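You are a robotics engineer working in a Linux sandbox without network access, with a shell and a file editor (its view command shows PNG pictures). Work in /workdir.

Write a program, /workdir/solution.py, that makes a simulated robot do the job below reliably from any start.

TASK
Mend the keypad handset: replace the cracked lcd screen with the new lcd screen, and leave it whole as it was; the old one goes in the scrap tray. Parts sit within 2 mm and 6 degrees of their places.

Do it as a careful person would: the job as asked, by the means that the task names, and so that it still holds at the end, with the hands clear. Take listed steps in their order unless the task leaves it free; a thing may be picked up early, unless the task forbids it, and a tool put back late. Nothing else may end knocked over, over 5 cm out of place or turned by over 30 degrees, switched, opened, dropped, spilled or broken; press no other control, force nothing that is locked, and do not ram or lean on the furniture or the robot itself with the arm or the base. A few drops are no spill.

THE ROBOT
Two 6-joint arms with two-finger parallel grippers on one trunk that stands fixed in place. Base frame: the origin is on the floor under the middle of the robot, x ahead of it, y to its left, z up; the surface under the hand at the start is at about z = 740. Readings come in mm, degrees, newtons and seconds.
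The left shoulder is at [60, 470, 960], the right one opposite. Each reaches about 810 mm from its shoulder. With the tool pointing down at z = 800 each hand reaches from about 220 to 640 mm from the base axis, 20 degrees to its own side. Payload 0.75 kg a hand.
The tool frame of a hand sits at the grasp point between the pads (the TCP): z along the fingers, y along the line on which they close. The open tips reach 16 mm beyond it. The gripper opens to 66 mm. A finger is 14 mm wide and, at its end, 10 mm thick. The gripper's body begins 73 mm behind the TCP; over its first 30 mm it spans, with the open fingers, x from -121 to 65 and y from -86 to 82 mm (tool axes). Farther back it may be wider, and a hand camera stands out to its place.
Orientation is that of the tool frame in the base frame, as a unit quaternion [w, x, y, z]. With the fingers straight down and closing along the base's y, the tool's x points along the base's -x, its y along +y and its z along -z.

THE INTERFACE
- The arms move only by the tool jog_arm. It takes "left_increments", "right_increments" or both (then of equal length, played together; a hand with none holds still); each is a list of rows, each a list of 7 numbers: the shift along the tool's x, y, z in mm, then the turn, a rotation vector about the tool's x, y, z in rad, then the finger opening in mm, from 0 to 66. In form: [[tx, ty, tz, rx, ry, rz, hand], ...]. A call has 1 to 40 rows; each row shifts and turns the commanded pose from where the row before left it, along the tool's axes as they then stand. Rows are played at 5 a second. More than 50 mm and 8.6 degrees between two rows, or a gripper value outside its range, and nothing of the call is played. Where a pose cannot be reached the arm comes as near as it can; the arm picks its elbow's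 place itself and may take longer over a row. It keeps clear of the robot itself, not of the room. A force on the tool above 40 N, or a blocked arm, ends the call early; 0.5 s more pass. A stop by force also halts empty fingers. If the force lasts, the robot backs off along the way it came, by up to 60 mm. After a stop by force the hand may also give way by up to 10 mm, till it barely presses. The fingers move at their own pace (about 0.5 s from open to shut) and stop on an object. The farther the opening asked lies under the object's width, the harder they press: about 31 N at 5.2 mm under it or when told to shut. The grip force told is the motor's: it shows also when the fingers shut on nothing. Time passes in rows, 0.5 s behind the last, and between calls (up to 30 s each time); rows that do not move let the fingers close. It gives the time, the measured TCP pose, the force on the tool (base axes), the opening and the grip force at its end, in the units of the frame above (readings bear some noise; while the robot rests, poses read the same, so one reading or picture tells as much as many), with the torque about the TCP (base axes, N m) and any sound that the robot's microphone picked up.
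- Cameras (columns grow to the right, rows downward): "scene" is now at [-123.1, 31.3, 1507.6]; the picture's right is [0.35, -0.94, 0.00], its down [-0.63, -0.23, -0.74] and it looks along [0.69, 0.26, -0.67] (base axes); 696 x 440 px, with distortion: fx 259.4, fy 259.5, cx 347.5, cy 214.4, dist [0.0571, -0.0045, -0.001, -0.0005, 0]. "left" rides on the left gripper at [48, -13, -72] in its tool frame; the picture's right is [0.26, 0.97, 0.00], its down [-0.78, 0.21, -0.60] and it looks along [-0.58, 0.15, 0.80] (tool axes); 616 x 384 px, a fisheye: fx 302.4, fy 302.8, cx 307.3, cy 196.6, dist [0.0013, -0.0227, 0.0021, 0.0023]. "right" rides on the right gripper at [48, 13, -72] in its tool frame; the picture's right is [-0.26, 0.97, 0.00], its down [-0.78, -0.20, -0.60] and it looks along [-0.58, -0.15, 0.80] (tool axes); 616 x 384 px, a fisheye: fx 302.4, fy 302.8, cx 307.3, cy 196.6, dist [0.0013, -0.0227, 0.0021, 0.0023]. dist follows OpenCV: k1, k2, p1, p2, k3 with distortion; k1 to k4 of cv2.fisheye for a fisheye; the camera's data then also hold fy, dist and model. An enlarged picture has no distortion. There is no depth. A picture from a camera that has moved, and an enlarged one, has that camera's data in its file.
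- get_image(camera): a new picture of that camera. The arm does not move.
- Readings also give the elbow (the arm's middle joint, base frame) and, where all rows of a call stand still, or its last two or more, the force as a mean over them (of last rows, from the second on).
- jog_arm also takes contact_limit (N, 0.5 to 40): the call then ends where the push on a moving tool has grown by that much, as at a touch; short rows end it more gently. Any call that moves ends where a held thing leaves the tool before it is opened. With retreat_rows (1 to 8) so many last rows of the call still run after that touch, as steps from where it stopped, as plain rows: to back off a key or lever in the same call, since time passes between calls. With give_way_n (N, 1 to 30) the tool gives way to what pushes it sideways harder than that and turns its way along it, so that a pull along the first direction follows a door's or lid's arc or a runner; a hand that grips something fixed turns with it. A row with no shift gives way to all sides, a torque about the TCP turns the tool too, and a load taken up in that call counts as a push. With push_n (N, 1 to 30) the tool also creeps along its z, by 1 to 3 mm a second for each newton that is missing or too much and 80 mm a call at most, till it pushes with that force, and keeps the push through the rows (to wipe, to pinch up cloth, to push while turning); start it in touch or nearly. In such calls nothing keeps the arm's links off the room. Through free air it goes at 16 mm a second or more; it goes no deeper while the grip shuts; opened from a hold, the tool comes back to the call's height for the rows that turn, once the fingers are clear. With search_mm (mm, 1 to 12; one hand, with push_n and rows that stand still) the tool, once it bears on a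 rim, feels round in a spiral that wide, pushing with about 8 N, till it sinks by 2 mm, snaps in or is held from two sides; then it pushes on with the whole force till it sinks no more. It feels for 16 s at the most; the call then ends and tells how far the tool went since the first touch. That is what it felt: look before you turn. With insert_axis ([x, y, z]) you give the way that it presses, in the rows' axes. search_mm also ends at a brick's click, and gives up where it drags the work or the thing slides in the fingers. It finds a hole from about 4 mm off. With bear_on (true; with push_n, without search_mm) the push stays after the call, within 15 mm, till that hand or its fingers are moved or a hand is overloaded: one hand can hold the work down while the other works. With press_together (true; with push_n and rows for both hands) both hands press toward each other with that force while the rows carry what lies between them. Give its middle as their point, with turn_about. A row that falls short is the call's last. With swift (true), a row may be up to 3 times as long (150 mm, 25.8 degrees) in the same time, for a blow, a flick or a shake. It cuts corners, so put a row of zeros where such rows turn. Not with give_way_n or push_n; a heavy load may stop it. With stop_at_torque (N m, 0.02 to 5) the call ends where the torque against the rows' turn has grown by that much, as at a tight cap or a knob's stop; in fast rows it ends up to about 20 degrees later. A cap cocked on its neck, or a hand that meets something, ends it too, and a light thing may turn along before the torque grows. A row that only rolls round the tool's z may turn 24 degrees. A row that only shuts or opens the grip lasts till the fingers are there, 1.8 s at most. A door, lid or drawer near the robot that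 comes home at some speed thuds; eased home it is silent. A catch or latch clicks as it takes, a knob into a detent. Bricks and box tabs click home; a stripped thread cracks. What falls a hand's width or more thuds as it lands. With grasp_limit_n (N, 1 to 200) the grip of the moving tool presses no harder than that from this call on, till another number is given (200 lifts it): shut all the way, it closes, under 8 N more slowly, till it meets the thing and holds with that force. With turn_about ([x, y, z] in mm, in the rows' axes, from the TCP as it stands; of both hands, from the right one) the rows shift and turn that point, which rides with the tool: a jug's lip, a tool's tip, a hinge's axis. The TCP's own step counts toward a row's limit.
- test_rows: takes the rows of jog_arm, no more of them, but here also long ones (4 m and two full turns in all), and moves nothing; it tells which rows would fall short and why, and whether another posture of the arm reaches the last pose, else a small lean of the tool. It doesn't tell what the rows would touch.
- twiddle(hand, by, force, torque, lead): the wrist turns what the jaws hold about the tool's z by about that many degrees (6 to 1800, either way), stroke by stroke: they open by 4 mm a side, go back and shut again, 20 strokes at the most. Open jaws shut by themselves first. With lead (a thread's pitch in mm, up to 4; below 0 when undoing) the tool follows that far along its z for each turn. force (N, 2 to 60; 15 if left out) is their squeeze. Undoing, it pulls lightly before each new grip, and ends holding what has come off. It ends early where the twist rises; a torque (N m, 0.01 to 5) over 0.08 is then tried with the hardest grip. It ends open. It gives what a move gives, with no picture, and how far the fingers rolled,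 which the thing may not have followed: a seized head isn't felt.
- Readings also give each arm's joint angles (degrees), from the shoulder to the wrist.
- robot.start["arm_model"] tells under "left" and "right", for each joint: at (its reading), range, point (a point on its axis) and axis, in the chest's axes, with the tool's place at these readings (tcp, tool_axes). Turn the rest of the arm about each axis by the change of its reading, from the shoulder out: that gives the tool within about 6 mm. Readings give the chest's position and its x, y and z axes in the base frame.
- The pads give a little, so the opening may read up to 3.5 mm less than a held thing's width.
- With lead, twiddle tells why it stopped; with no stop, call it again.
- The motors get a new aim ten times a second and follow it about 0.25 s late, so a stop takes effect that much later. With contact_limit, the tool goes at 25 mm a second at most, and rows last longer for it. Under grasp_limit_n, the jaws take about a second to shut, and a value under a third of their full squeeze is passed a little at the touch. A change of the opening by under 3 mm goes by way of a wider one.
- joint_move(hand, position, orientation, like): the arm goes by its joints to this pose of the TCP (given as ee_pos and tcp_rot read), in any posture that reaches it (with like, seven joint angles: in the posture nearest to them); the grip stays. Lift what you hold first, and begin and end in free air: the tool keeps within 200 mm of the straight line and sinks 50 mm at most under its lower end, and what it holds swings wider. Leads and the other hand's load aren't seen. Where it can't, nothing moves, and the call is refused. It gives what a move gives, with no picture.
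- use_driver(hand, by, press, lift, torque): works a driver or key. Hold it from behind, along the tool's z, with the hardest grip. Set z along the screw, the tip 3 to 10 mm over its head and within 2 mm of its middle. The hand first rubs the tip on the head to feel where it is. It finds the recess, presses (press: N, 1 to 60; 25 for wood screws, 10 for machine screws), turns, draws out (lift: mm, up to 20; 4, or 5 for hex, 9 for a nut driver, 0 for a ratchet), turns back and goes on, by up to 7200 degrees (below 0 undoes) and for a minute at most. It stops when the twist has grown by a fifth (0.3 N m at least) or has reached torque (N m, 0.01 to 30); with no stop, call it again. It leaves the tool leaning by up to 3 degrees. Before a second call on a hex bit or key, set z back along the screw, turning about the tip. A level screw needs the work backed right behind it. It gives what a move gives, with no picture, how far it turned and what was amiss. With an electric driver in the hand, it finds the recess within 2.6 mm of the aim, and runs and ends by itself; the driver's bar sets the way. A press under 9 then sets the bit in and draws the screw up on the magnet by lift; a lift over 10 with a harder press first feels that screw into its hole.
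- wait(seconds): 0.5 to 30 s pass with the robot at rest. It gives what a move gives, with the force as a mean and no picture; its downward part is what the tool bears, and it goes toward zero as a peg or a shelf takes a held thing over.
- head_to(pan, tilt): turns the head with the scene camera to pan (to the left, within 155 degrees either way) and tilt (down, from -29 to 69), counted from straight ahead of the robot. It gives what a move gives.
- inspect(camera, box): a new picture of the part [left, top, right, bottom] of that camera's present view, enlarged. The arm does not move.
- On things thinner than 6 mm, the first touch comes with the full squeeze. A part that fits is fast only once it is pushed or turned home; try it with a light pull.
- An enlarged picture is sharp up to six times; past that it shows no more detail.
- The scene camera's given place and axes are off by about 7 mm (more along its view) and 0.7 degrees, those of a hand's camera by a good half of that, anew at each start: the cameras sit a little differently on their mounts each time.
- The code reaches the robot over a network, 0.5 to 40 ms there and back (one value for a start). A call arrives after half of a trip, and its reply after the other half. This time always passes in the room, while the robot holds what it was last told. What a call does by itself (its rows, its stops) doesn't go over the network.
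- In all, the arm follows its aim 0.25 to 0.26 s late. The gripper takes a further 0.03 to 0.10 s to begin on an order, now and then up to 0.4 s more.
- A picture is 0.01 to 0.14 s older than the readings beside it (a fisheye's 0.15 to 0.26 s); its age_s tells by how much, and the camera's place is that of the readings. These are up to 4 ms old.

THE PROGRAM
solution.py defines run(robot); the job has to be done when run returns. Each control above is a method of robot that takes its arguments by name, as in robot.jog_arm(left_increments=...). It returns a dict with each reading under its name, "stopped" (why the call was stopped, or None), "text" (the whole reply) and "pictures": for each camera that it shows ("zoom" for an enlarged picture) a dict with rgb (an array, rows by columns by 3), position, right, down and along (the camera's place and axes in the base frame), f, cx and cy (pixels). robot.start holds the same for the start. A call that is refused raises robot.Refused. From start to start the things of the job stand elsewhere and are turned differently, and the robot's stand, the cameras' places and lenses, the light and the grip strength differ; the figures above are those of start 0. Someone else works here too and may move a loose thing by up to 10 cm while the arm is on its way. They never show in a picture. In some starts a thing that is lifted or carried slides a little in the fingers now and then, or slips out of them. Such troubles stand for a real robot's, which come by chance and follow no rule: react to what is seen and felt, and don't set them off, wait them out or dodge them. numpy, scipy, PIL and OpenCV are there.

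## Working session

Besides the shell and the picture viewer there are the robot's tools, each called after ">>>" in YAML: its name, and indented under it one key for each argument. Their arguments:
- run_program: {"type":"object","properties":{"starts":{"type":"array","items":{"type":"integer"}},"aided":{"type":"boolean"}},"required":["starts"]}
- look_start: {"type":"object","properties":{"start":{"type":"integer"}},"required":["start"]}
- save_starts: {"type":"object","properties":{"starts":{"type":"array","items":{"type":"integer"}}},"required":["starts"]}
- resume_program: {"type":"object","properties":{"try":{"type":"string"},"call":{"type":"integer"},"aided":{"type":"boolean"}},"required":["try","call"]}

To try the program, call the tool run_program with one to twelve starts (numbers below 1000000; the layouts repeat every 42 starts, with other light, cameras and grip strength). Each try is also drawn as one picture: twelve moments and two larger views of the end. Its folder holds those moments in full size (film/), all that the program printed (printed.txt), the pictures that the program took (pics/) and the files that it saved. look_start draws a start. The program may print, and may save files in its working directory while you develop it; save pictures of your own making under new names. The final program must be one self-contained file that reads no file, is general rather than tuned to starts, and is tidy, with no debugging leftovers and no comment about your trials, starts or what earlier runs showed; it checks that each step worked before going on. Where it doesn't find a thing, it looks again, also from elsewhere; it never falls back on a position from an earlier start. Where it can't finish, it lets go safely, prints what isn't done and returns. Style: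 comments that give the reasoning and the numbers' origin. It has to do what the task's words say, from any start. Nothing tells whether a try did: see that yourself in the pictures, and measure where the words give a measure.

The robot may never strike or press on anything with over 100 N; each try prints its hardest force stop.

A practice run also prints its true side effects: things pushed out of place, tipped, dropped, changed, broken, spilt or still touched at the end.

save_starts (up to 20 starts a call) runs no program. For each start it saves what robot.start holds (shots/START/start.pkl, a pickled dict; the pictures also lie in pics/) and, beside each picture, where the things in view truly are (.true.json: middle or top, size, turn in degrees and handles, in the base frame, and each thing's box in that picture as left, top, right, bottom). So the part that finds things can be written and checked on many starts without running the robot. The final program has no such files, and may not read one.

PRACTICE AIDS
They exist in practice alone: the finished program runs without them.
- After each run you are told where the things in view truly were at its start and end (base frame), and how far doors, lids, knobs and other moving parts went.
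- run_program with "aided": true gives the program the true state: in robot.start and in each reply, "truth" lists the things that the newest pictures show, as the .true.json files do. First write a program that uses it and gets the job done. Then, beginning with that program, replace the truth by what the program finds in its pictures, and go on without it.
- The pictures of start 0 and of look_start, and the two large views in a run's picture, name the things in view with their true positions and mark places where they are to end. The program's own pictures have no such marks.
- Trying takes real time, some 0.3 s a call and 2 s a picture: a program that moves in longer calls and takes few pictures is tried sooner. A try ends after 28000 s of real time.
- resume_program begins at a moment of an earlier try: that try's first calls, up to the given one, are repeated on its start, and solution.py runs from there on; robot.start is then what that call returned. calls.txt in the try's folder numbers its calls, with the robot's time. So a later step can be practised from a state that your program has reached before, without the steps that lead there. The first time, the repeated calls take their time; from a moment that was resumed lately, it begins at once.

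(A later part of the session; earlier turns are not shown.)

```bash
cd /workdir && ls && ls dev && wc -l dev/*.py && cat dev/core.py
```

```text
dev
pics
runs
shots
solution.py
start0
an1.py
an2.py
an3.py
an4.py
an5.py
an6.py
an7.py
an8.py
ba1.py
ba2.py
ba3.py
ba4.py
ba5.py
ba6.py
ba7.py
ba8.py
base.py
core.py
devtools.py
e1.py
e2.py
e3.py
e4.py
e5.py
hook.py
job.py
kin.py
mk.sh
mont.py
n.sh
off.py
old
reach.py
see.py
t1.py
t2.py
t3.py
things.py
trk.py
vis.py
x1.py
    17 dev/an1.py
    14 dev/an2.py
    26 dev/an3.py
     8 dev/an4.py
    21 dev/an5.py
    28 dev/an6.py
    22 dev/an7.py
    13 dev/an8.py
    24 dev/ba1.py
    43 dev/ba2.py
    34 dev/ba3.py
     7 dev/ba4.py
    21 dev/ba5.py
     4 dev/ba6.py
    47 dev/ba7.py
    23 dev/ba8.py
    65 dev/base.py
   513 dev/core.py
    37 dev/devtools.py
    52 dev/e1.py
    18 dev/e2.py
    98 dev/e3.py
    22 dev/e4.py
    18 dev/e5.py
    43 dev/hook.py
   369 dev/job.py
    31 dev/kin.py
    13 dev/mont.py
    53 dev/off.py
    21 dev/reach.py
    16 dev/see.py
    12 dev/t1.py
    13 dev/t2.py
    15 dev/t3.py
   136 dev/things.py
   102 dev/trk.py
    15 dev/vis.py
     7 dev/x1.py
  2021 total
import cv2
import numpy as np
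from scipy.ndimage import gaussian_filter1d
from scipy.spatial.transform import Rotation

inv = np.linalg.inv
norm = np.linalg.norm


class Trouble(Exception):
    """A step could not be done or did not pass its check."""


# ---------------------------------------------------------------- poses

def pose(x=0.0, y=0.0, z=0.0, roll=0.0, pitch=0.0, yaw=0.0):
    """A 4 x 4 pose from mm and degrees."""
    T = np.eye(4)
    T[:3, :3] = Rotation.from_euler("xyz", [roll, pitch, yaw], degrees=True).as_matrix()
    T[:3, 3] = x, y, z
    return T


def from_vector(v):
    """A pose from a shift (mm) and a rotation vector (degrees)."""
    T = np.eye(4)
    T[:3, :3] = Rotation.from_rotvec(v[3:], degrees=True).as_matrix()
    T[:3, 3] = v[:3]
    return T


def to_vector(T):
    return np.r_[T[:3, 3], Rotation.from_matrix(T[:3, :3]).as_rotvec(degrees=True)]


def gap(A, B):
    """Shift and turn that take pose A to pose B, along the axes that both are given in."""
    turn = Rotation.from_matrix(B[:3, :3] @ A[:3, :3].T).as_rotvec(degrees=True)
    return np.r_[B[:3, 3] - A[:3, 3], turn]


def moved(T, v):
    """Pose T shifted and turned about its own origin by v, along the outer axes."""
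    M = from_vector(np.r_[v, np.zeros(6 - len(v))])
    M[:3, :3] = M[:3, :3] @ T[:3, :3]
    M[:3, 3] += T[:3, 3]
    return M


def raised(T, dz):
    return moved(T, [0.0, 0.0, dz])


def apply(T, points):
    return np.asarray(points, float) @ T[:3, :3].T + T[:3, 3]


def yaw_of(T):
    return np.degrees(np.arctan2(T[1, 0], T[0, 0]))


def camera_pose(picture):
    T = np.eye(4)
    axes = np.stack([picture["right"], picture["down"], picture["along"]], axis=1)
    T[:3, :3] = Rotation.from_matrix(axes).as_matrix()
    T[:3, 3] = picture["position"]
    return T


# ---------------------------------------------------------------- edges in pictures

BRIGHT = np.array([1, 1, 1]) / 3.0
RED = np.array([1.0, -0.5, -0.5])
BLUE = np.array([-1.0, 0.0, 1.0])
YELLOW = np.array([0.3, 0.7, -1.0])
ORANGE = np.array([1.0, 0.0, -1.0])
GREEN = np.array([-0.5, 1.0, -0.5])
ANY = np.zeros(3)


def line(a, b, colour, piece=5.0):
    """Edge pieces (start, end, colour) from a to b; the colour is stronger on their left."""
    a, b = np.array(a, float), np.array(b, float)
    count = max(1, int(round(norm(b - a) / piece)))
    ends = a + np.linspace(0, 1, count + 1)[:, None] * (b - a)
    return np.c_[ends[:-1], ends[1:], np.tile(colour, (count, 1))]


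def rectangle(x0, x1, y0, y1, z, colour, corner=1.0, piece=5.0, sides="rfln"):
    """The right, far, left and near side of a level rectangle with the colour inside."""
    c = corner
    ends = {"r": ((x0 + c, y0, z), (x1 - c, y0, z)), "f": ((x1, y0 + c, z), (x1, y1 - c, z)),
            "l": ((x1 - c, y1, z), (x0 + c, y1, z)), "n": ((x0, y1 - c, z), (x0, y0 + c, z))}
    return np.vstack([line(*ends[s], colour, piece) for s in sides] + [np.zeros((0, 9))])


def facing(eye, x0, x1, y0, y1):
    """The sides of an upright box whose outer walls show from eye, and the others."""
    shows = {"r": eye[1] < y0, "f": eye[0] > x1, "l": eye[1] > y1, "n": eye[0] < x0}
    return [s for s in shows if shows[s]], [s for s in shows if not shows[s]]


def pixels(picture, points):
    """Where points given in the camera's axes show in the picture."""
    x, y, z = np.moveaxis(points, -1, 0)
    if picture.get("model") == "fisheye":
        radius = np.maximum(np.hypot(x, y), 1e-9)
        angle = np.arctan2(radius, z)
        scale = angle * np.polyval([*picture["dist"][::-1], 1.0], angle ** 2) / radius
    else:
        scale = 1.0 / np.maximum(z, 1.0)
        if picture.get("model") == "radial":
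            k1, k2 = picture["dist"][:2]
            scale = scale * np.polyval([k2, k1, 1.0], np.minimum((x * x + y * y) * scale ** 2, 4.0))
    return np.stack([picture["f"] * x * scale + picture["cx"],
                     picture.get("fy", picture["f"]) * y * scale + picture["cy"]], axis=-1)


def prepare(picture, solids=()):
    """The picture with its colours as numbers and a map of where the view is clear.

    solids: (corners, windows) of things in the way, in the camera's axes; a window is a list of
    outlines, and shows what lies inside all of them."""
    def hull(points):
        spots = np.clip(pixels(picture, points), -20000, 20000).astype(np.int32)
        return cv2.fillConvexPoly(np.zeros(clear.shape, np.uint8), cv2.convexHull(spots), 1)

    clear = np.pad(np.ones(np.subtract(picture["rgb"].shape[:2], 8), np.float32), 4)
    for corners, windows in solids:
        hidden = hull(corners)
        for outlines in windows:
            hidden &= 1 - np.min([hull(points) for points in outlines], axis=0)
        clear[hidden > 0] = 0
    return {**picture, "colours": picture["rgb"].astype(np.float32), "clear": clear}


def sample(image, spots):
    spots = np.clip(spots, -9, 9999).astype(np.float32)
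    return cv2.remap(image, spots[..., 0], spots[..., 1], cv2.INTER_LINEAR, borderMode=cv2.BORDER_REPLICATE)


def piece_pixels(picture, T, edges):
    """Both ends of each piece in the picture, and its normal toward the coloured side."""
    a, b = pixels(picture, apply(T, edges[:, :3])), pixels(picture, apply(T, edges[:, 3:6]))
    along = (b - a) / np.maximum(norm(b - a, axis=1), 1e-6)[:, None]
    return a, b, np.c_[along[:, 1], -along[:, 0]]


def measure_edges(picture, T, edges, reach):
    """For each piece the best edge within reach pixels across it, and whether there is one.

    The edge is chosen on the logarithm of the colours, which ignores shade and colour cast, and
    placed on the plain colours, where blur spreads it evenly to both sides."""
    a, b, normal = piece_pixels(picture, T, edges)
    across = np.arange(-np.ceil(reach) - 5, np.ceil(reach) + 5.1, 0.5)
    spots = a[:, None] + np.linspace(0.05, 0.95, 9)[None, :, None] * (b - a)[:, None]
    grid = (spots[:, :, None] + across[:, None] * normal[:, None, None]).reshape(-1, len(across), 2)
    profile = sample(picture["colours"], grid).reshape(len(edges), 9, -1, 3).mean(axis=1)
    step = 5 * gaussian_filter1d(np.log(profile + 12), 2.0, axis=1, order=1)
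    score = (step * edges[:, None, 6:9]).sum(axis=2)
    unsigned = ~edges[:, 6:9].any(axis=1)
    score[unsigned] = np.abs(step[unsigned]).mean(axis=2)
    peak = np.zeros(score.shape, bool)
    peak[:, 1:-1] = (score[:, 1:-1] >= score[:, :-2]) & (score[:, 1:-1] >= score[:, 2:])
    merit = score * peak * (np.abs(across) <= reach) * np.exp(-0.5 * (across / reach) ** 2)
    clear = sample(picture["clear"], grid).reshape(len(edges), 9, -1).mean(axis=1) > 0.7
    merit *= clear
    rows, best = np.arange(len(edges)), merit.argmax(axis=1)
    found = merit[rows, best] > 0.035
    slope = gaussian_filter1d(profile, 1.6, axis=1, order=1)
    slope = (slope * slope[rows, best][:, None]).sum(axis=2)
    near = np.clip(best[:, None] + np.arange(-3, 4), 1, len(across) - 2)
    best = near[rows, slope[rows[:, None], near].argmax(axis=1)]
    lo, mid, hi = (slope[rows, best + k] for k in (-1, 0, 1))
    offset = across[best] + np.clip(0.25 * (lo - hi) / np.minimum(lo - 2 * mid + hi, -1e-9), -0.5, 0.5)
    return (a + b) / 2 + offset[:, None] * normal, found, clear[:, len(across) // 2]


def misses(picture, T, edges, spots):
    a, _, normal = piece_pixels(picture, T, edges)
    return ((spots - a) * normal).sum(axis=1)


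class Fit:
    """A thing's pose in the camera's axes, and how well its edges bear that out."""

    def __init__(self, T, hits, shown, spread):
        self.T, self.hits, self.shown, self.spread = T, hits, shown, spread
        self.share = hits / max(shown, 1)
        self.signs = 0


def fit_edges(views, guess, slack, reach):
    """Moves the guessed pose till the model's edges lie on those of the pictures.

    views: (picture, edges as a function of the pose) for pictures from one camera place.
    slack: how far the guess may be off, along and about the thing's own axes (mm, degrees).
    reach: the first search width in mm; it narrows to three pixels."""
    slack = np.maximum(np.array(slack, float), 1e-3)
    widest = max(3.0, reach * views[0][0]["f"] / norm(guess[:3, 3]))
    v = np.zeros(6)
    for width in [*np.geomspace(widest, 3.0, 2 + int(2.5 * np.log(widest / 3))), 3.0]:
        T = guess @ from_vector(v)
        seen = []
        for picture, model in views:
            edges = model(T)
            if len(edges) < 4:
                return Fit(guess, 0, 0, slack)
            spots, found, inside = measure_edges(picture, T, edges, width)
            seen.append((picture, edges[found], spots[found], (inside | found).sum()))

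        def errors(u):
            return np.concatenate([misses(p, guess @ from_vector(u), e, s) for p, e, s, _ in seen])

        r = errors(v)
        J = np.stack([(errors(v + 0.01 * d) - r) / 0.01 for d in np.eye(6)], axis=1)
        scale, step = width / 6, np.zeros(6)
        for loosen in (4, 2, 1, 1, 1, 1):
            weight = 1 / ((loosen * scale) ** 2 + (r + J @ step) ** 2)
            weight *= weight * (loosen * scale) ** 2
            H = J.T @ (weight[:, None] * J) + np.diag(slack ** -2)
            step = np.linalg.solve(H, -J.T @ (weight * r) - v / slack ** 2)
        v = v + step
    hits = int((np.abs(errors(v)) < 1.0).sum())
    return Fit(guess @ from_vector(v), hits, sum(s[3] for s in seen), np.sqrt(np.diag(inv(H))))


def rectify(picture, T, xs, ys, z):
    """The picture redrawn on the level z of frame T (camera's axes); NaN where it shows nothing."""
    points = apply(T, np.stack(np.meshgrid(xs, ys, [z], indexing="ij"), axis=-1)[:, :, 0])
    spots = pixels(picture, points)
    blur = 0.4 * (xs[1] - xs[0]) * picture["f"] / norm(points.mean(axis=(0, 1)))
    clear = np.where(picture["clear"] > 0, np.float32(1), np.float32(0))
    weight = sample(cv2.GaussianBlur(clear, (0, 0), max(blur, 0.3)), spots)[..., None]
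    rgb = sample(cv2.GaussianBlur(picture["colours"] * clear[..., None], (0, 0), max(blur, 0.3)), spots)
    return rgb / np.maximum(weight, 1e-3), weight[..., 0] > 0.5


def edge_field(rgb, clear, colour):
    """Vectors up to 1 long across the edges of that colour; for any colour, at twice the angle."""
    gx, gy = np.gradient(np.log(rgb + 12), axis=(0, 1))
    inner = cv2.erode(clear.astype(np.uint8), np.ones((3, 3), np.uint8))[..., None]
    gx, gy = (cv2.GaussianBlur(g * inner, (5, 5), 0.9) for g in (gx, gy))
    if any(colour):
        gx, gy = gx @ np.float32(colour), gy @ np.float32(colour)
        return np.array([gx, gy]) / np.sqrt(gx ** 2 + gy ** 2 + 0.04 ** 2)
    return np.array([gx ** 2 - gy ** 2, 2 * gx * gy]).mean(axis=3) / ((gx ** 2 + gy ** 2).mean(axis=2) + 0.04 ** 2)


def search(picture, guess, edges, radius, turn, step, count):
    """The likeliest poses within radius mm and turn degrees of the guess, in its own plane."""
    middles = (edges[:, :2] + edges[:, 3:5]) / 2
    normals = np.arctan2(edges[:, 4] - edges[:, 1], edges[:, 3] - edges[:, 0]) + np.pi / 2
    size = norm(middles, axis=1).max()
    n, m = int(radius / step) + 1, int(size / step) + 2
    axis = step * np.arange(-n - m, n + m + 1)
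    kinds, kind = np.unique(edges[:, [2, 6, 7, 8]], axis=0, return_inverse=True)
    levels = {z: rectify(picture, guess, axis, axis, z) for z in set(kinds[:, 0])}
    fields = [edge_field(*levels[z], colour) for z, *colour in kinds]
    power = np.where(edges[:, 6:9].any(axis=1), 1, 2)
    best, yaws = np.full((2 * n + 1, 2 * n + 1), -np.inf), np.zeros((2 * n + 1, 2 * n + 1))
    for yaw in np.linspace(-turn, turn, 1 + 2 * int(np.ceil(np.radians(turn) * size / (1.5 * step)))):
        score = np.zeros(best.shape, np.float32)
        cells = np.rint(middles @ pose(yaw=yaw)[:2, :2].T / step).astype(int) + m
        angles = np.float32(power * (normals + np.radians(yaw)))
        for (i, j), nx, ny, k in zip(cells, np.cos(angles), np.sin(angles), kind.ravel()):
            gx, gy = fields[k][:, i:i + 2 * n + 1, j:j + 2 * n + 1]
            score += nx * gx + ny * gy
        yaws[score > best] = yaw
        best = np.maximum(best, score)
    poses = []
    for _ in range(count):
        i, j = np.unravel_index(best.argmax(), best.shape)
        poses.append(guess @ pose((i - n) * step, (j - n) * step, yaw=yaws[i, j]))
        best[max(i - 2, 0):i + 3, max(j - 2, 0):j + 3] = -np.inf
    return poses


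# ---------------------------------------------------------------- the arms

TIP = pose(3.7, 0, 15.0)
FINGER_SKEW = 4.25


def finger_outlines(opening):
    """For each finger: its side, three corners of its tip and the ways of its outline from there."""
    skew = pose(pitch=FINGER_SKEW)
    for side in (-1, 1):
        y = side * (opening / 2 - 0.18)
        yield side, *apply(skew, [(4.9, y, 0), (-4.9, y, 0), (4.9, y + side * 2.46, 0),
                                  (-0.28, side * 0.098, -1), (0.28, side * 0.44, -1)])


def finger_edges(opening):
    """The fingers' outline as their own camera sees it, in the frame of the tips."""
    pieces = []
    for side, near, far, outer, back, out in finger_outlines(opening):
        pieces += [line(0.85 * near + 0.15 * far, 0.15 * near + 0.85 * far, -side * BRIGHT, 2.3),
                   line(far + 2 * back, far + 40 * back, -side * BRIGHT, 4),
                   line(outer + 2 * out, outer + 28 * out, side * BRIGHT, 3.6)]
    return np.vstack(pieces)


def finger_solids(opening, T):
    return [(apply(T, [near, far, outer, far + 60 * back, outer + 45 * out]), [])
            for _, near, far, outer, back, out in finger_outlines(opening)]


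class Chain:
    """Kinematics of one arm, from the joint angles (degrees) to the fingertips."""
    JOINTS = [0, 1, 3, 4, 5, 6]

    def __init__(self, model, chest):
        self.at = np.array(model["at"])[self.JOINTS]
        self.range = np.array(model["range"])[self.JOINTS]
        self.points = np.array(model["point"])[self.JOINTS] + chest
        self.axes = np.array(model["axis"])[self.JOINTS]
        self.axes /= norm(self.axes, axis=1)[:, None]
        tool = np.eye(4)
        tool[:3, :3] = Rotation.from_matrix(np.transpose(model["tool_axes"])).as_matrix()
        tool[:3, 3] = np.add(model["tcp"], chest)
        self.home = tool @ TIP
        self.shoulder = self.points[1]
        self.wrist = apply(inv(self.home), self.points[4])

    def forward(self, q):
        """The tips' pose, and its change for a degree of each joint."""
        turns = Rotation.from_rotvec(self.axes * (q - self.at)[:, None], degrees=True).as_matrix()
        T, axes, points = np.eye(4), [], []
        for axis, point, turn in zip(self.axes, self.points, turns):
            axes.append(T[:3, :3] @ axis)
            points.append(apply(T, point))
            link = np.eye(4)
            link[:3, :3], link[:3, 3] = turn, point - turn @ point
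            T = T @ link
        T = T @ self.home
        return T, np.vstack([np.radians(np.cross(axes, T[:3, 3] - np.array(points)).T), np.transpose(axes)])

    def inverse(self, T, q):
        for _ in range(60):
            at, J = self.forward(q)
            step = np.linalg.solve(J.T @ J + 1e-4 * np.eye(6), J.T @ gap(at, T))
            q = q + step * min(1.0, 10 / max(np.abs(step).max(), 1e-9))
            q[2] = max(q[2], 15.0)
            if np.abs(step).max() < 1e-4:
                break
        return q

    def stretch(self, T):
        """How far the wrist is from the shoulder with the tips at T."""
        return norm(apply(T, self.wrist) - self.shoulder)


class Arm:
    FRICTION = np.array([0.33, 0.75, 0.45, 0.25, 0.2, 0.3])

    def __init__(self, robot, side):
        self.robot, self.side = robot, side
        start = robot.start
        self.chain = Chain(start["arm_model"][side], np.array(start["chest position"]))
        self.lens = start["pictures"][side]
        self.twist = np.eye(4)
        self.read(start)
        self.command = self.reading
        self.grip = float(np.clip(self.opening, 0, 66))
        self.camera = inv(self.reading) @ camera_pose(self.lens)
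        self.calibrated = False
        self.load = None
        self.sounds = ""
        self.sag = np.array([0, -1.0, -0.6, -0.2, 0, 0])
        self.landings = 0

    def read(self, reply):
        w, x, y, z = reply[self.side + "_tcp_rot"]
        tool = np.eye(4)
        tool[:3, :3] = Rotation.from_quat([x, y, z, w]).as_matrix()
        tool[:3, 3] = reply[self.side + "_ee_pos"]
        told = np.array(reply[self.side + "_joint angles"])[Chain.JOINTS]
        at, J = self.chain.forward(told)
        weight = np.array([1, 1, 1, 0.6, 0.6, 0.6])
        A = np.vstack([J * weight[:, None], np.eye(6)])
        self.q = told + np.linalg.lstsq(A, np.r_[gap(at, tool @ TIP) * weight, np.zeros(6)], rcond=None)[0]
        self.reading = self.chain.forward(self.q)[0]
        self.opening = reply[self.side + "_opening"]
        self.force = np.array(reply[self.side + "_force"])

    @property
    def tips(self):
        return self.reading @ self.twist

    @property
    def eye(self):
        return self.tips @ self.camera

    def joints_for(self, tips, near=None):
        return self.chain.inverse(tips @ inv(self.twist), self.q if near is None else near)

    def aim(self, q, way=0.0):
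        """The command under which the joints rest at q, or slide to it in the given ways."""
        return self.chain.forward(q + self.sag + way * self.FRICTION)[0]

    def send(self, aims, grip=None, **options):
        """Sends the command through the given poses, one row or more for each."""
        if grip is not None:
            self.grip = float(grip)
        rows, tool = [], self.command @ inv(TIP)
        for aim in aims:
            way = gap(tool, aim @ inv(TIP))
            for left in range(int(max(norm(way[:3]) / 45, norm(way[3:]) / 8)) + 1, 0, -1):
                v = to_vector(inv(tool) @ aim @ inv(TIP)) / left
                shift, turn = np.round(v[:3], 1), np.round(np.radians(v[3:]), 3)
                tool = tool @ from_vector(np.r_[shift, np.degrees(turn)])
                rows.append([*shift.tolist(), *turn.tolist(), self.grip])
        self.command = tool @ TIP
        for k in range(0, len(rows), 40):
            reply = self.robot.jog_arm(**{self.side + "_increments": rows[k:k + 40]}, **options)
            self.read(reply)
            self.sounds += str(reply.get("heard", ""))
            if reply["stopped"]:
                self.command = self.reading
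                raise Trouble(f"the {self.side} arm was stopped: {reply['stopped']}")

    def run_joints(self, poses, gain, rest, **options):
        """Drives the tips through the poses, each joint pushed through its friction the way it has to go."""
        path, way, aims = [self.q], np.zeros(6), []
        for T in poses:
            path.append(self.joints_for(T, path[-1]))
            way = np.clip(way + (path[-1] - path[-2]) / 0.1, -1, 1)
            aims += [self.aim(q, way) for q in path[-1 if aims else 0:]]
        self.send(aims + aims[-1:] + [self.aim(path[-1])] * (2 * rest), **options)
        self.sag += gain * np.abs(way) * np.clip(path[-1] - self.q, -1.0, 1.0)

    def move(self, target, step=25.0, free=True, rest=True, **options):
        """Moves the tips straight to target, step mm a row, slower over the last rows."""
        way = gap(self.tips, target)
        count = int(max(norm(way[:3]) / step, norm(way[3:]) / 6)) + 1
        shares = np.r_[1:count, count - np.array([0.5, 0.15, 0, 0] if step > 10 else [0, 0])] / count
        self.run_joints([moved(self.tips, way * share) for share in shares], 0.7 * free, rest, **options)
        self.landings = 0

    def land(self, target, free=True):
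        """Comes down on target, always in the same way."""
        radial = outward(self, target)[:3, 0]
        pitch = np.r_[0, 0, 5, 3 * np.cross(radial, [0, 0, 1])]
        roll = np.r_[0, 0, 0, 1.5 * radial + [0, 0, 1.0]]
        lift = max(target[2, 3] + 5 - self.tips[2, 3], 0)
        poses = [raised(self.tips, lift)] + [moved(target, a * pitch + b * roll) for a, b in
                                             [(1.3, 1), (1.3, 1), (1.2, 0.4), (1, 0), (0.5, 0), (0, 0)]]
        self.landings += free
        self.run_joints(poses, free * max(1 / max(self.landings, 1), 0.3), False)
        return gap(target, self.tips)

    def place(self, q):
        """Goes by the joints, which also tells exactly what pose is commanded."""
        aim = self.aim(q)
        tool = aim @ inv(TIP)
        x, y, z, w = Rotation.from_matrix(tool[:3, :3]).as_quat().tolist()
        self.read(self.robot.joint_move(hand=self.side, position=tool[:3, 3].tolist(), orientation=[w, x, y, z],
                                        like=np.insert(q, 2, 0).tolist()))
        self.command = aim

    def off(self, target):
        return norm(target[:3, 3] - self.tips[:3, 3])

    def wiggle(self, shift):
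        """Shifts the command and rocks the wrist, so that the tips sweep about a millimetre each way."""
        q = self.chain.inverse(moved(self.command, shift), self.q)
        self.send([self.chain.forward(q + [0, 0, 0, 0, turn, 0])[0] for turn in (0.4, 0.4, -0.4, -0.4, 0, 0)])

    def set_grip(self, opening, **options):
        self.send([self.aim(self.q)] * 3, opening, **options)

    def photo(self, points, margin=8):
        """An enlarged picture of the hand's camera that holds the given points."""
        spots = pixels(self.lens, apply(inv(self.eye), points))
        size = np.array(self.lens["rgb"].shape[1::-1])
        lo = np.clip(spots.min(axis=0) - margin, [70, 0], size - [170, 100])
        hi = np.clip(spots.max(axis=0) + margin, lo + 100, size - [70, 0])
        reply = self.robot.inspect(camera=self.side, box=[int(v) for v in (*lo, *hi)])
        self.read(reply)
        return reply["pictures"]["zoom"]

    def calibrate(self):
        """Finds the camera's true place from the fingers, seen at two openings."""
        views = []
        for opening in (66, 40):
            self.set_grip(opening)
            edges = finger_edges(self.opening)
            views.append((prepare(self.photo(apply(self.tips, edges[:, :3]), 20)), lambda T, e=edges: e))
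        fits = [fit_edges(views, inv(self.camera) @ pose(x, y, 0), [4, 4, 4, 0.3, 0.3, 0.3], 3.0)
                for x in (-4, 0, 4) for y in (-4, 0, 4)]
        best = max(fits, key=lambda f: f.hits)
        if best.share > 0.7:
            self.camera, self.calibrated = inv(best.T), True
        return self.calibrated

    def level_by(self, T):
        """Takes T, a level thing in the camera's axes, to correct the hand's read tilt."""
        up = (self.reading @ self.camera @ T)[:3, 2]
        fix = Rotation.align_vectors([[0, 0, 1.0]], [up])[0].as_matrix()
        self.twist = np.eye(4)
        self.twist[:3, :3] = self.reading[:3, :3].T @ fix @ self.reading[:3, :3]


def outward(arm, T):
    """A level frame at T whose x points away from the arm's shoulder."""
    way = T[:2, 3] - arm.chain.shoulder[:2]
    return pose(*T[:3, 3], yaw=np.degrees(np.arctan2(way[1], way[0])))


def hand_pose(lean, x=0.0, y=0.0, z=0.0):
    """The tips over a part's frame: closing across it, the fingers leaning ahead along its x."""
    return pose(x, y, z, pitch=180 - lean)
```

```bash
cd /workdir && cat dev/things.py dev/job.py
```

```text
# ---------------------------------------------------------------- the things

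TABLE = 740.0


def outline(eye, x, y, top, bottom, colour, corner, piece):
    """The outline of an upright box: top edges, or bottom edges where a wall shows."""
    shown, hidden = facing(eye, -x, x, -y, y)
    sides = [rectangle(-x, x, -y, y, top, colour, corner, piece, hidden)]
    if bottom is not None:
        sides.append(rectangle(-x, x, -y, y, bottom, colour, corner, piece, shown))
    return np.vstack(sides)


def holder_edges(eye):
    return rectangle(-80.3, 80.3, -42, 42, -15.4, BLUE, 3, 8)


def body_edges(eye):
    return np.vstack([rectangle(-56, 56, -23.6, 23.6, -0.7, -BLUE, 9, 8, "lr"),
                      rectangle(-50, -6.15, -20, 20, 1.4, -GREEN, 3, 4, "f")])


def board_edges(eye):
    return rectangle(-85, 85, -64.9, 64.9, -5, BLUE, 12, 8)


def tray_edges(eye):
    return outline(eye, 40, 55, 18, -4, YELLOW, 10, 8)


def front_edges(eye):
    return np.vstack([outline(eye, 57.9, 25.2, 5.8, None, RED, 12, 6),
                      rectangle(-48.6, -8.3, -18.45, 18.45, 5.8, -RED),
                      rectangle(4.65, 45.05, -16.5, 16.5, 5.8, -RED)])


def bezel_edges(eye):
    return np.vstack([outline(eye, 25.2, 20.3, 5.1, None, ANY, 2, 4),
                      rectangle(-21.5, 21.5, -16.5, 16.5, 5.1, ANY, 2, 4)])


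def lcd_edges(eye):
    return np.vstack([outline(eye, 23, 18, 4, None, BRIGHT, 4, 4),
                      rectangle(-18.1, 21.9, -16.5, 16.5, 4, -BRIGHT, 1, 4),
                      rectangle(-23, -19, -12, 12, 4, ORANGE, 0.7, 4, "rfl")])


class Thing:
    """Something known by its edges; pose is where it was last seen, in the base frame."""

    def __init__(self, name, edges, half, level, step):
        self.name, self.edges, self.half, self.level, self.step = name, edges, half, level, step
        self.pose = None

    def model(self, T):
        return self.edges(inv(T)[:3, 3])

    def corners(self, T, margin=0.0):
        x, y = np.add(self.half, margin)
        return apply(T, [(x, y, 0), (x, -y, 0), (-x, y, 0), (-x, -y, 0)])

    def fit(self, picture, guess, slack, reach=2.0):
        return fit_edges([(picture, self.model)], guess, slack, reach)

    def find(self, picture, guess, radius, turn, height=5.0, tilt=2.0, count=3):
        """The best fit within radius mm and turn degrees of the guess (camera's axes)."""
        poses = search(picture, guess, self.model(guess), radius, turn, self.step, count)
        slack = [2 * self.step, 2 * self.step, height, tilt, tilt, 3.0]
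        return max((self.fit(picture, T, slack, 2.5 * self.step) for T in poses), key=lambda f: f.hits + f.signs)


class Phone(Thing):
    """The phone's body in its holder; once learnt, the signs on the keys sharpen its pose."""

    def __init__(self):
        super().__init__("phone holder", self.all_edges, (80, 42), TABLE + 30, 3.0)
        self.closed = True
        self.signs = None

    def all_edges(self, eye):
        return np.vstack([holder_edges(eye), front_edges(eye) if self.closed else body_edges(eye)])

    def fit(self, picture, guess, slack, reach=2.0):
        fit = super().fit(picture, guess, slack, reach)
        if self.signs is None or picture["f"] < 2 * norm(guess[:3, 3]):
            return fit
        views = [(picture, self.model), (picture, lambda T: self.signs)]
        fine = max((fit_edges(views, fit.T @ pose(x), np.minimum(slack, [1, 1, 1, 0.3, 0.3, 0.5]), 0.5)
                    for x in (0, -0.8, 0.8)), key=lambda f: f.hits)
        fit.T, fit.spread, fit.signs = fine.T, fine.spread, fine.hits - fit.hits
        return fit

    def learn_signs(self, picture, T):
        xs, ys = np.arange(-48, -9, 0.1), np.arange(-17, 17, 0.1)
        grey = rectify(picture, T, xs, ys, 7.0)[0].mean(axis=2)
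        on_key = (np.abs((xs + 32.1) % 8 - 4) < 2.7)[:, None] & (np.abs((ys + 6.2) % 12.4 - 6.2) < 4)
        white = on_key & (grey > np.percentile(grey[on_key], [30, 99]).mean())
        pieces = []
        for contour in cv2.findContours(white.astype(np.uint8), cv2.RETR_LIST, cv2.CHAIN_APPROX_NONE)[0]:
            points = np.c_[xs[contour[:, 0, 1]], ys[contour[:, 0, 0]], np.full(len(contour), 7.0)]
            pieces += [np.r_[a, b, BRIGHT] for a, b in zip(points[::16], points[8::16]) if norm(a - b) > 0.7]
        if len(pieces) < 20:
            return
        edges = np.array(pieces)
        spots, found, _ = measure_edges(picture, T, edges, 3.0)
        a, b, _ = piece_pixels(picture, T, edges)
        rays = np.c_[(spots - [picture["cx"], picture["cy"]]) / picture["f"], np.ones(len(edges))] @ T[:3, :3]
        eye = inv(T)[:3, 3]
        shift = eye + rays * ((7.0 - eye[2]) / rays[:, 2:]) - (edges[:, :3] + edges[:, 3:6]) / 2
        self.signs = (edges + np.c_[shift, shift, np.zeros((len(edges), 3))])[found]


class Part(Thing):
    """A part of the phone: it lies at pose, or sits at held in the frame of the fingertips."""

    def __init__(self, name, edges, half, heights, windows, seat, grip_height, clear):
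        super().__init__(name, edges, half, TABLE + 12, 1.0)
        self.heights, self.windows, self.seat = heights, windows, seat
        self.grip_height, self.clear = grip_height, clear
        self.width = 2 * half[1]
        self.held = None

    def hand(self, lean):
        corner = 4.9 * np.sin(np.radians(lean - FINGER_SKEW))
        return hand_pose(lean, corner * 0.8, 0, self.grip_height + corner * 0.7)

    def solid(self, T, margin):
        """What the part hides when it is at T, give or take margin mm."""
        def window(x0, x1, y, z):
            return apply(T, [(x, side * (y - margin), z) for x in (x0 + margin, x1 - margin) for side in (-1, 1)])

        corners = np.vstack([self.corners(T @ pose(z=z), margin) for z in self.heights])
        return corners, [[window(x0, x1, y, z) for z in (under, self.heights[1])] for x0, x1, y, under in self.windows]


# ---------------------------------------------------------------- the job

def note(*words, **things):
    pass


def levelled(T):
    return pose(*T[:3, 3], yaw=yaw_of(T))


def tilt_of(T):
    return np.degrees(np.arccos(min(T[2, 2], 1.0)))


def lean_for(arm, T, least=FINGER_SKEW):
    """The least lean of the fingers with which the arm reaches frame T, up to 30 mm above it."""
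    for lean in np.arange(least, 60):
        if arm.chain.stretch(T @ hand_pose(lean, z=30)) < min(550 + 1.4 * lean, 590):
            break
    return lean


class Job:
    def __init__(self, robot):
        self.robot = robot
        self.left, self.right = Arm(robot, "left"), Arm(robot, "right")
        self.scene = camera_pose(robot.start["pictures"]["scene"])
        self.scene_error = np.zeros(3)
        self.phone = Phone()
        self.board = Thing("spare screen board", board_edges, (85, 65), TABLE + 10, 3.0)
        self.tray = Thing("scrap tray", tray_edges, (40, 55), TABLE + 4, 3.0)
        self.front = Part("front", front_edges, (57.9, 25.2), (-2, 5.8),
                          [(-48.6, -8.3, 18.45, 4), (4.65, 45.05, 16.5, 4)], pose(), 1.8, 4.5)
        self.bezel = Part("bezel", bezel_edges, (25.2, 20.3), (0, 5.1), [(-21.5, 21.5, 16.5, 1)], pose(23.9), 2.2, 3.2)
        self.old = Part("cracked screen", lcd_edges, (23, 18), (0, 4), [], pose(23.85), 1.6, 3.2)
        self.new = Part("new screen", lcd_edges, (23, 18), (0, 4), [], pose(23.85), 1.7, 3.2)

    # ---- getting about

    def stand_aside(self, arm):
        if arm.tips[2, 3] < TABLE + 150:
            arm.move(raised(arm.tips, 60), step=15)
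        aside = hand_pose(FINGER_SKEW, 300, 330 if arm is self.left else -330, TABLE + 240)
        arm.move(aside, step=40, free=False)
        try:
            arm.place(arm.joints_for(aside))
        except self.robot.Refused as e:
            note("refused", e)

    def travel(self, arm, target, grip=None):
        if norm(gap(arm.tips, target)[:2]) > 20:
            lowest = 0.0
            if arm.load:
                lowest = min(arm.load.corners(T @ arm.load.held)[:, 2].min() - T[2, 3] for T in (arm.tips, target))
            height = max(target[2, 3], self.phone.pose[2, 3] + 22 - lowest)
            if arm.tips[2, 3] < height - 4:
                arm.move(raised(arm.tips, height - arm.tips[2, 3]), step=12)
            if height > target[2, 3] + 4:
                arm.move(raised(target, height - target[2, 3]), grip=grip)
        arm.move(target, grip=grip)

    # ---- looking with the scene camera

    def scene_view(self, spot, half_width, solids=()):
        way = spot - self.scene[:3, 3]
        self.robot.head_to(pan=float(np.degrees(np.arctan2(way[1], way[0]))),
                           tilt=float(min(np.degrees(np.arctan2(-way[2], norm(way[:2]))), 68)))
        lens = self.robot.start["pictures"]["scene"]
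        half = np.array([1, 0.72]) * lens["f"] * half_width / norm(way)
        middle = np.array([lens["cx"], lens["cy"]])
        picture = self.robot.inspect(camera="scene", box=[int(v) for v in (*(middle - half), *(middle + half))])
        picture = picture["pictures"]["zoom"]
        self.scene = moved(camera_pose(picture), self.scene_error)
        return prepare(picture, [part.solid(inv(self.scene) @ part.pose, 6) for part in solids])

    def spot(self, site, picture, guess, radius):
        fit = site.find(picture, inv(self.scene) @ guess, radius, 90, 0.5, 0.3)
        note("spot", site, fit, picture, self.scene)
        if fit.share < 0.45 or fit.hits < 16:
            return False
        site.pose = levelled(self.scene @ fit.T)
        return True

    def survey(self, *sites):
        for arm in (self.left, self.right):
            self.stand_aside(arm)
        for y, half_width in [(-50, 560), (-250, 400), (150, 400), (-50, 700)]:
            picture = self.scene_view(np.array([450, y, TABLE]), half_width)
            sites = [site for site in sites if not self.spot(site, picture, pose(450, y, site.level), 380)]
            if not sites:
                return
        raise Trouble(f"the {sites[0].name} was not found")

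    def look_again(self, arm, site):
        other = self.board if site is self.phone else self.phone
        if arm is self.right:
            over = pose(*other.pose[:2, 3], self.phone.pose[2, 3] + 28)
            self.travel(arm, over @ hand_pose(lean_for(arm, over)))
            if self.spot(site, self.scene_view(site.pose[:3, 3], 300), levelled(site.pose), 150):
                return
        self.survey(site)

    def hunt(self, arm, part):
        self.stand_aside(arm)
        twins = [other for other in (self.old, self.new) if other is not part and other.pose is not None]
        for centre in (part.pose, self.phone.pose, self.board.pose, self.tray.pose):
            guess = pose(*centre[:2, 3], part.level, yaw=yaw_of(part.pose))
            picture = self.scene_view(guess[:3, 3], 200, twins)
            fit = part.find(picture, inv(self.scene) @ guess, 150, 90 if part is self.bezel else 180, 0.5, 8, 8)
            note("hunt", part, fit, picture, self.scene)
            if fit.share > 0.6 and fit.hits > 30:
                part.pose = self.scene @ fit.T
                return
        raise Trouble(f"the {part.name} was not found")

    # ---- looking with a hand's camera

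    def view(self, arm, points, solids=()):
        """A picture of the points, masked where the fingers or parts hide them."""
        part = arm.load
        if part:
            points = np.vstack([points, part.corners(arm.tips @ part.held, 4)])
        picture = arm.photo(points)
        hidden = finger_solids(arm.opening, inv(arm.camera))
        if part:
            self.see_held(arm, part, prepare(picture))
            hidden.append(part.solid(inv(arm.camera) @ part.held, 1.2))
        return prepare(picture, hidden + [other.solid(inv(arm.eye) @ other.pose, 3) for other in solids])

    def see_held(self, arm, part, picture):
        guess = inv(arm.camera) @ part.held
        fit = part.fit(picture, guess, [1.5, 0.5, 1.5, 3, 3, 2], 0.7)
        if fit.share < 0.8:
            fits = [part.fit(picture, guess, [1.5, 0.5, 1.5, 3, 3, 2], 2.0)]
            fits += [part.find(picture, guess @ pose(roll=roll, pitch=pitch), 12, 8, 3, 4, 1)
                     for roll, pitch in [(0, 0), (5, 0), (-5, 0), (0, 8), (0, -8), (0, 16), (0, -16)]]
            fit = max([fit] + fits, key=lambda f: f.hits)
        note("held", part, fit, picture, arm.camera, was=part.held)
        if fit.share < 0.45:
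            raise Trouble(f"the {part.name} does not show between the fingers")
        part.held = arm.camera @ fit.T

    def accept(self, arm, site, fit):
        if fit.hits < 12 or fit.share < 0.55 or fit.spread[:2].max() > 3.0:
            return False
        if site is self.phone:
            arm.level_by(fit.T)
        site.pose = arm.eye @ fit.T
        return True

    def meet_phone(self, arm):
        """The hand's first look at the phone, from high above, which shows how the hand is tilted."""
        phone = self.phone
        for attempt in range(3):
            if not arm.calibrated:
                arm.calibrate()
            above = levelled(phone.pose) @ pose(-25 - 15 * attempt, 0, 90 + 20 * attempt)
            self.travel(arm, above @ hand_pose(lean_for(arm, above)))
            picture = self.view(arm, phone.corners(phone.pose, 50))
            fit = max((phone.find(picture, inv(arm.eye) @ phone.pose @ pose(z=z), 80, 20, 8, 3) for z in (0, -10, 10)),
                      key=lambda f: f.hits)
            note("meet", phone, fit, picture, arm.eye)
            if arm.calibrated and self.accept(arm, phone, fit):
                return
            self.survey(phone)
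        raise Trouble(f"the {arm.side} hand's camera does not find its fingers and the phone")

    def in_front(self, arm, site):
        return [self.front] if site is self.board and arm.load is self.bezel else []

    def visit(self, arm, site, hand, grip=None):
        """Brings the tips to hand, a pose in the site's frame, and sees the site from there."""
        for _ in range(6):
            self.travel(arm, levelled(site.pose) @ hand, grip)
            picture = self.view(arm, site.corners(site.pose, 15), self.in_front(arm, site))
            fit = site.find(picture, inv(arm.eye) @ levelled(site.pose), 35, 10, 2.5, 0.6)
            note("visit", site, fit, picture, arm.eye)
            if not self.accept(arm, site, fit):
                self.look_again(arm, site)
            elif arm.off(site.pose @ hand) < 15:
                return picture
        raise Trouble(f"the hand's camera does not find the {site.name}")

    def glance(self, arm):
        """A new picture of the phone after a short move, and its pose from that."""
        phone = self.phone
        picture = self.view(arm, phone.corners(phone.pose))
        fit = phone.fit(picture, inv(arm.eye) @ phone.pose, [1, 1, 1, 0.3, 0.3, 0.3])
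        note("glance", phone, fit, picture, arm.eye)
        if not self.accept(arm, phone, fit):
            raise Trouble("the phone is no longer where it was")
        return picture

    def see_lying(self, arm, part, radius, picture=None):
        picture = picture or self.view(arm, part.corners(part.pose, radius))
        best = None
        trials = [(0, 0, 0)] + [(z, 0, 0) for z in (-6, 6, -12, 12, 18)]
        trials += [(z, roll, pitch) for z in (0, -8, 10) for roll, pitch in [(0, 15), (0, -15), (15, 0), (-15, 0)]]
        for z, roll, pitch in trials:
            guess = inv(arm.eye) @ raised(part.pose, z) @ pose(roll=roll, pitch=pitch)
            fit = part.find(picture, guess, radius, radius, 3, 4, 2)
            if best is None or fit.hits > best.hits:
                best = fit
            if best.share > 0.85 and best.hits > 40:
                break
        note("lying", part, best, picture, arm.eye, site=self.phone)
        if best.share < 0.6 or best.hits < 30:
            return False
        part.pose = arm.eye @ best.T
        return True

    # ---- handling

    def take(self, arm, part, least):
        def grasp():
            frame = levelled(part.pose)
            return frame @ part.hand(lean_for(arm, frame, least))

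        for _ in range(5):
            height = max(30, self.phone.pose[2, 3] + 22 - part.pose[2, 3])
            self.travel(arm, raised(grasp(), height), part.width + 9)
            if not self.see_lying(arm, part, 30):
                self.hunt(arm, part)
            elif arm.off(raised(grasp(), height)) < 15:
                break
        else:
            raise Trouble(f"the hand's camera does not find the {part.name}")
        arm.move(raised(grasp(), 14), step=8, rest=False)
        arm.land(raised(grasp(), 8))
        if not self.see_lying(arm, part, 8):
            raise Trouble(f"the {part.name} is no longer where it was")
        target = grasp()
        for _ in range(4):
            error = arm.land(raised(target, 7))
            note("over", error)
            if norm(error[:3]) < 1.5:
                break
        for _ in range(5):
            error = arm.land(target)
            note("at grip", error)
            if norm(error[:2]) < 1.3 and abs(error[2]) < 0.6:
                break
        arm.set_grip(0, grasp_limit_n=7)
        arm.set_grip(0, grasp_limit_n=200)
        note("gripped", gap(target, arm.tips), arm.opening)
        if not -3.5 < arm.opening - part.width < 0.5:
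            raise Trouble(f"the fingers did not get hold of the {part.name}")
        arm.load, part.held = part, inv(arm.tips) @ part.pose
        self.phone.closed = False
        arm.move(raised(arm.tips, 8), step=2, free=False)
        arm.move(raised(target, 22), step=8)

    def let_go(self, arm):
        part = arm.load
        part.pose, part.held, arm.load = arm.tips @ part.held, None, None
        arm.set_grip(part.width + 6)
        arm.move(raised(arm.tips, 8), step=2.5)
        arm.move(raised(arm.tips, 20), step=8)

    def park(self, arm, place):
        part = arm.load
        self.visit(arm, self.board, pose(*place[:2, 3], 42) @ inv(part.held))
        target = levelled(self.board.pose) @ place @ inv(part.held)
        arm.move(raised(target, 20), step=8, rest=False)
        for _ in range(3):
            if norm(arm.land(raised(target, 14))[:3]) < 1.5:
                break
        arm.move(raised(target, 3), step=3, free=False, rest=False)
        arm.land(raised(target, -0.5), free=False)
        note("parked", gap(target, arm.tips))
        self.let_go(arm)
        self.see_lying(arm, part, 12)

    def scrap(self, arm):
        part, tray = arm.load, self.tray
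        frame = outward(arm, tray.pose)
        hand = inv(levelled(tray.pose)) @ frame @ hand_pose(lean_for(arm, frame, 10))
        self.visit(arm, tray, raised(hand, 55))
        corners = part.corners(hand @ part.held)
        target = levelled(tray.pose) @ moved(hand, [*-corners[:, :2].mean(axis=0), 2 - corners[:, 2].min()])
        arm.move(raised(target, 30), step=8, rest=False)
        arm.move(target, step=5, free=False)
        self.let_go(arm)
        part.pose = pose(*part.pose[:2, 3], tray.pose[2, 3], yaw=yaw_of(part.pose))
        picture = self.visit(arm, tray, raised(hand, 55))
        if not self.see_lying(arm, part, 30, picture):
            raise Trouble(f"the {part.name} does not show in the tray")
        note("in tray", to_vector(inv(tray.pose) @ part.pose))

    def seat(self, arm):
        part, phone = arm.load, self.phone
        self.visit(arm, phone, raised(part.seat, 24) @ inv(part.held))
        target = phone.pose @ part.seat @ inv(part.held)
        arm.move(raised(target, part.clear + 9), step=8, rest=False)
        arm.land(raised(target, part.clear + 3))
        arm.sounds = ""
        for hop in range(15):
            for _ in range(3):
                error = arm.land(raised(target, part.clear))
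                note("hover", error)
                if norm(error[:3]) < 1.0:
                    break
            self.glance(arm)
            target = phone.pose @ part.seat @ inv(part.held)
            radial = outward(arm, target)[:2, :2]
            note("down", arm.land(target, free=False), arm.force)
            for _ in range(2):
                error = gap(target, arm.tips)
                if "snap" in arm.sounds or part is self.new and error[2] < 0.6 or norm(error[:2]) > 2:
                    break
                arm.wiggle([*-0.7 * (error[:2] @ radial[:, 0]) * radial[:, 0], -0.7])
                note("wiggled", gap(target, arm.tips), arm.force)
            self.glance(arm)
            at = inv(phone.pose @ part.seat) @ arm.tips @ part.held
            note("at", to_vector(at))
            if "snap" in arm.sounds or at[2, 3] < 0.8:
                break
        if part is not self.new:
            for _ in range(4):
                arm.send([raised(arm.command, -2.5)] * 2)
                note("push", gap(target, arm.tips), arm.force)
        self.let_go(arm)
        phone.closed = part is self.front
        self.see_lying(arm, part, 8, self.glance(arm))

    def begin(self):
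        right, phone = self.right, self.phone
        self.survey(phone, self.board, self.tray)
        spotted = phone.pose
        self.meet_phone(right)
        lean = lean_for(right, levelled(phone.pose) @ pose(24))
        picture = self.visit(right, phone, raised(self.front.hand(lean), 30), 60)
        phone.learn_signs(picture, inv(right.eye) @ phone.pose)
        self.scene_error = phone.pose[:3, 3] - spotted[:3, 3]
        for site in (self.board, self.tray):
            site.pose = moved(site.pose, self.scene_error)
        for part in (self.front, self.bezel, self.old):
            part.pose = phone.pose @ part.seat
        self.new.pose = self.board.pose @ pose(-44, 28, 3)
        note("lean", lean, to_vector(right.twist), self.scene_error)
        return lean

    def mend(self):
        right, left, phone = self.right, self.left, self.phone
        lean = self.begin()
        self.take(right, self.front, lean)
        self.park(right, pose(2, -35, 4.9))
        self.take(right, self.bezel, lean)
        self.park(right, pose(40, 28, -5))
        if lean_for(left, phone.pose @ pose(24)) < 17:
            self.stand_aside(right)
            self.meet_phone(left)
            self.old.pose = phone.pose @ self.old.seat
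            self.take(left, self.old, FINGER_SKEW)
            self.scrap(left)
            self.stand_aside(left)
        else:
            self.take(right, self.old, lean)
            self.scrap(right)
        for part in (self.new, self.bezel, self.front):
            self.take(right, part, lean)
            self.seat(right)
        self.stand_aside(right)


def run(robot):
    Job(robot).mend()
```

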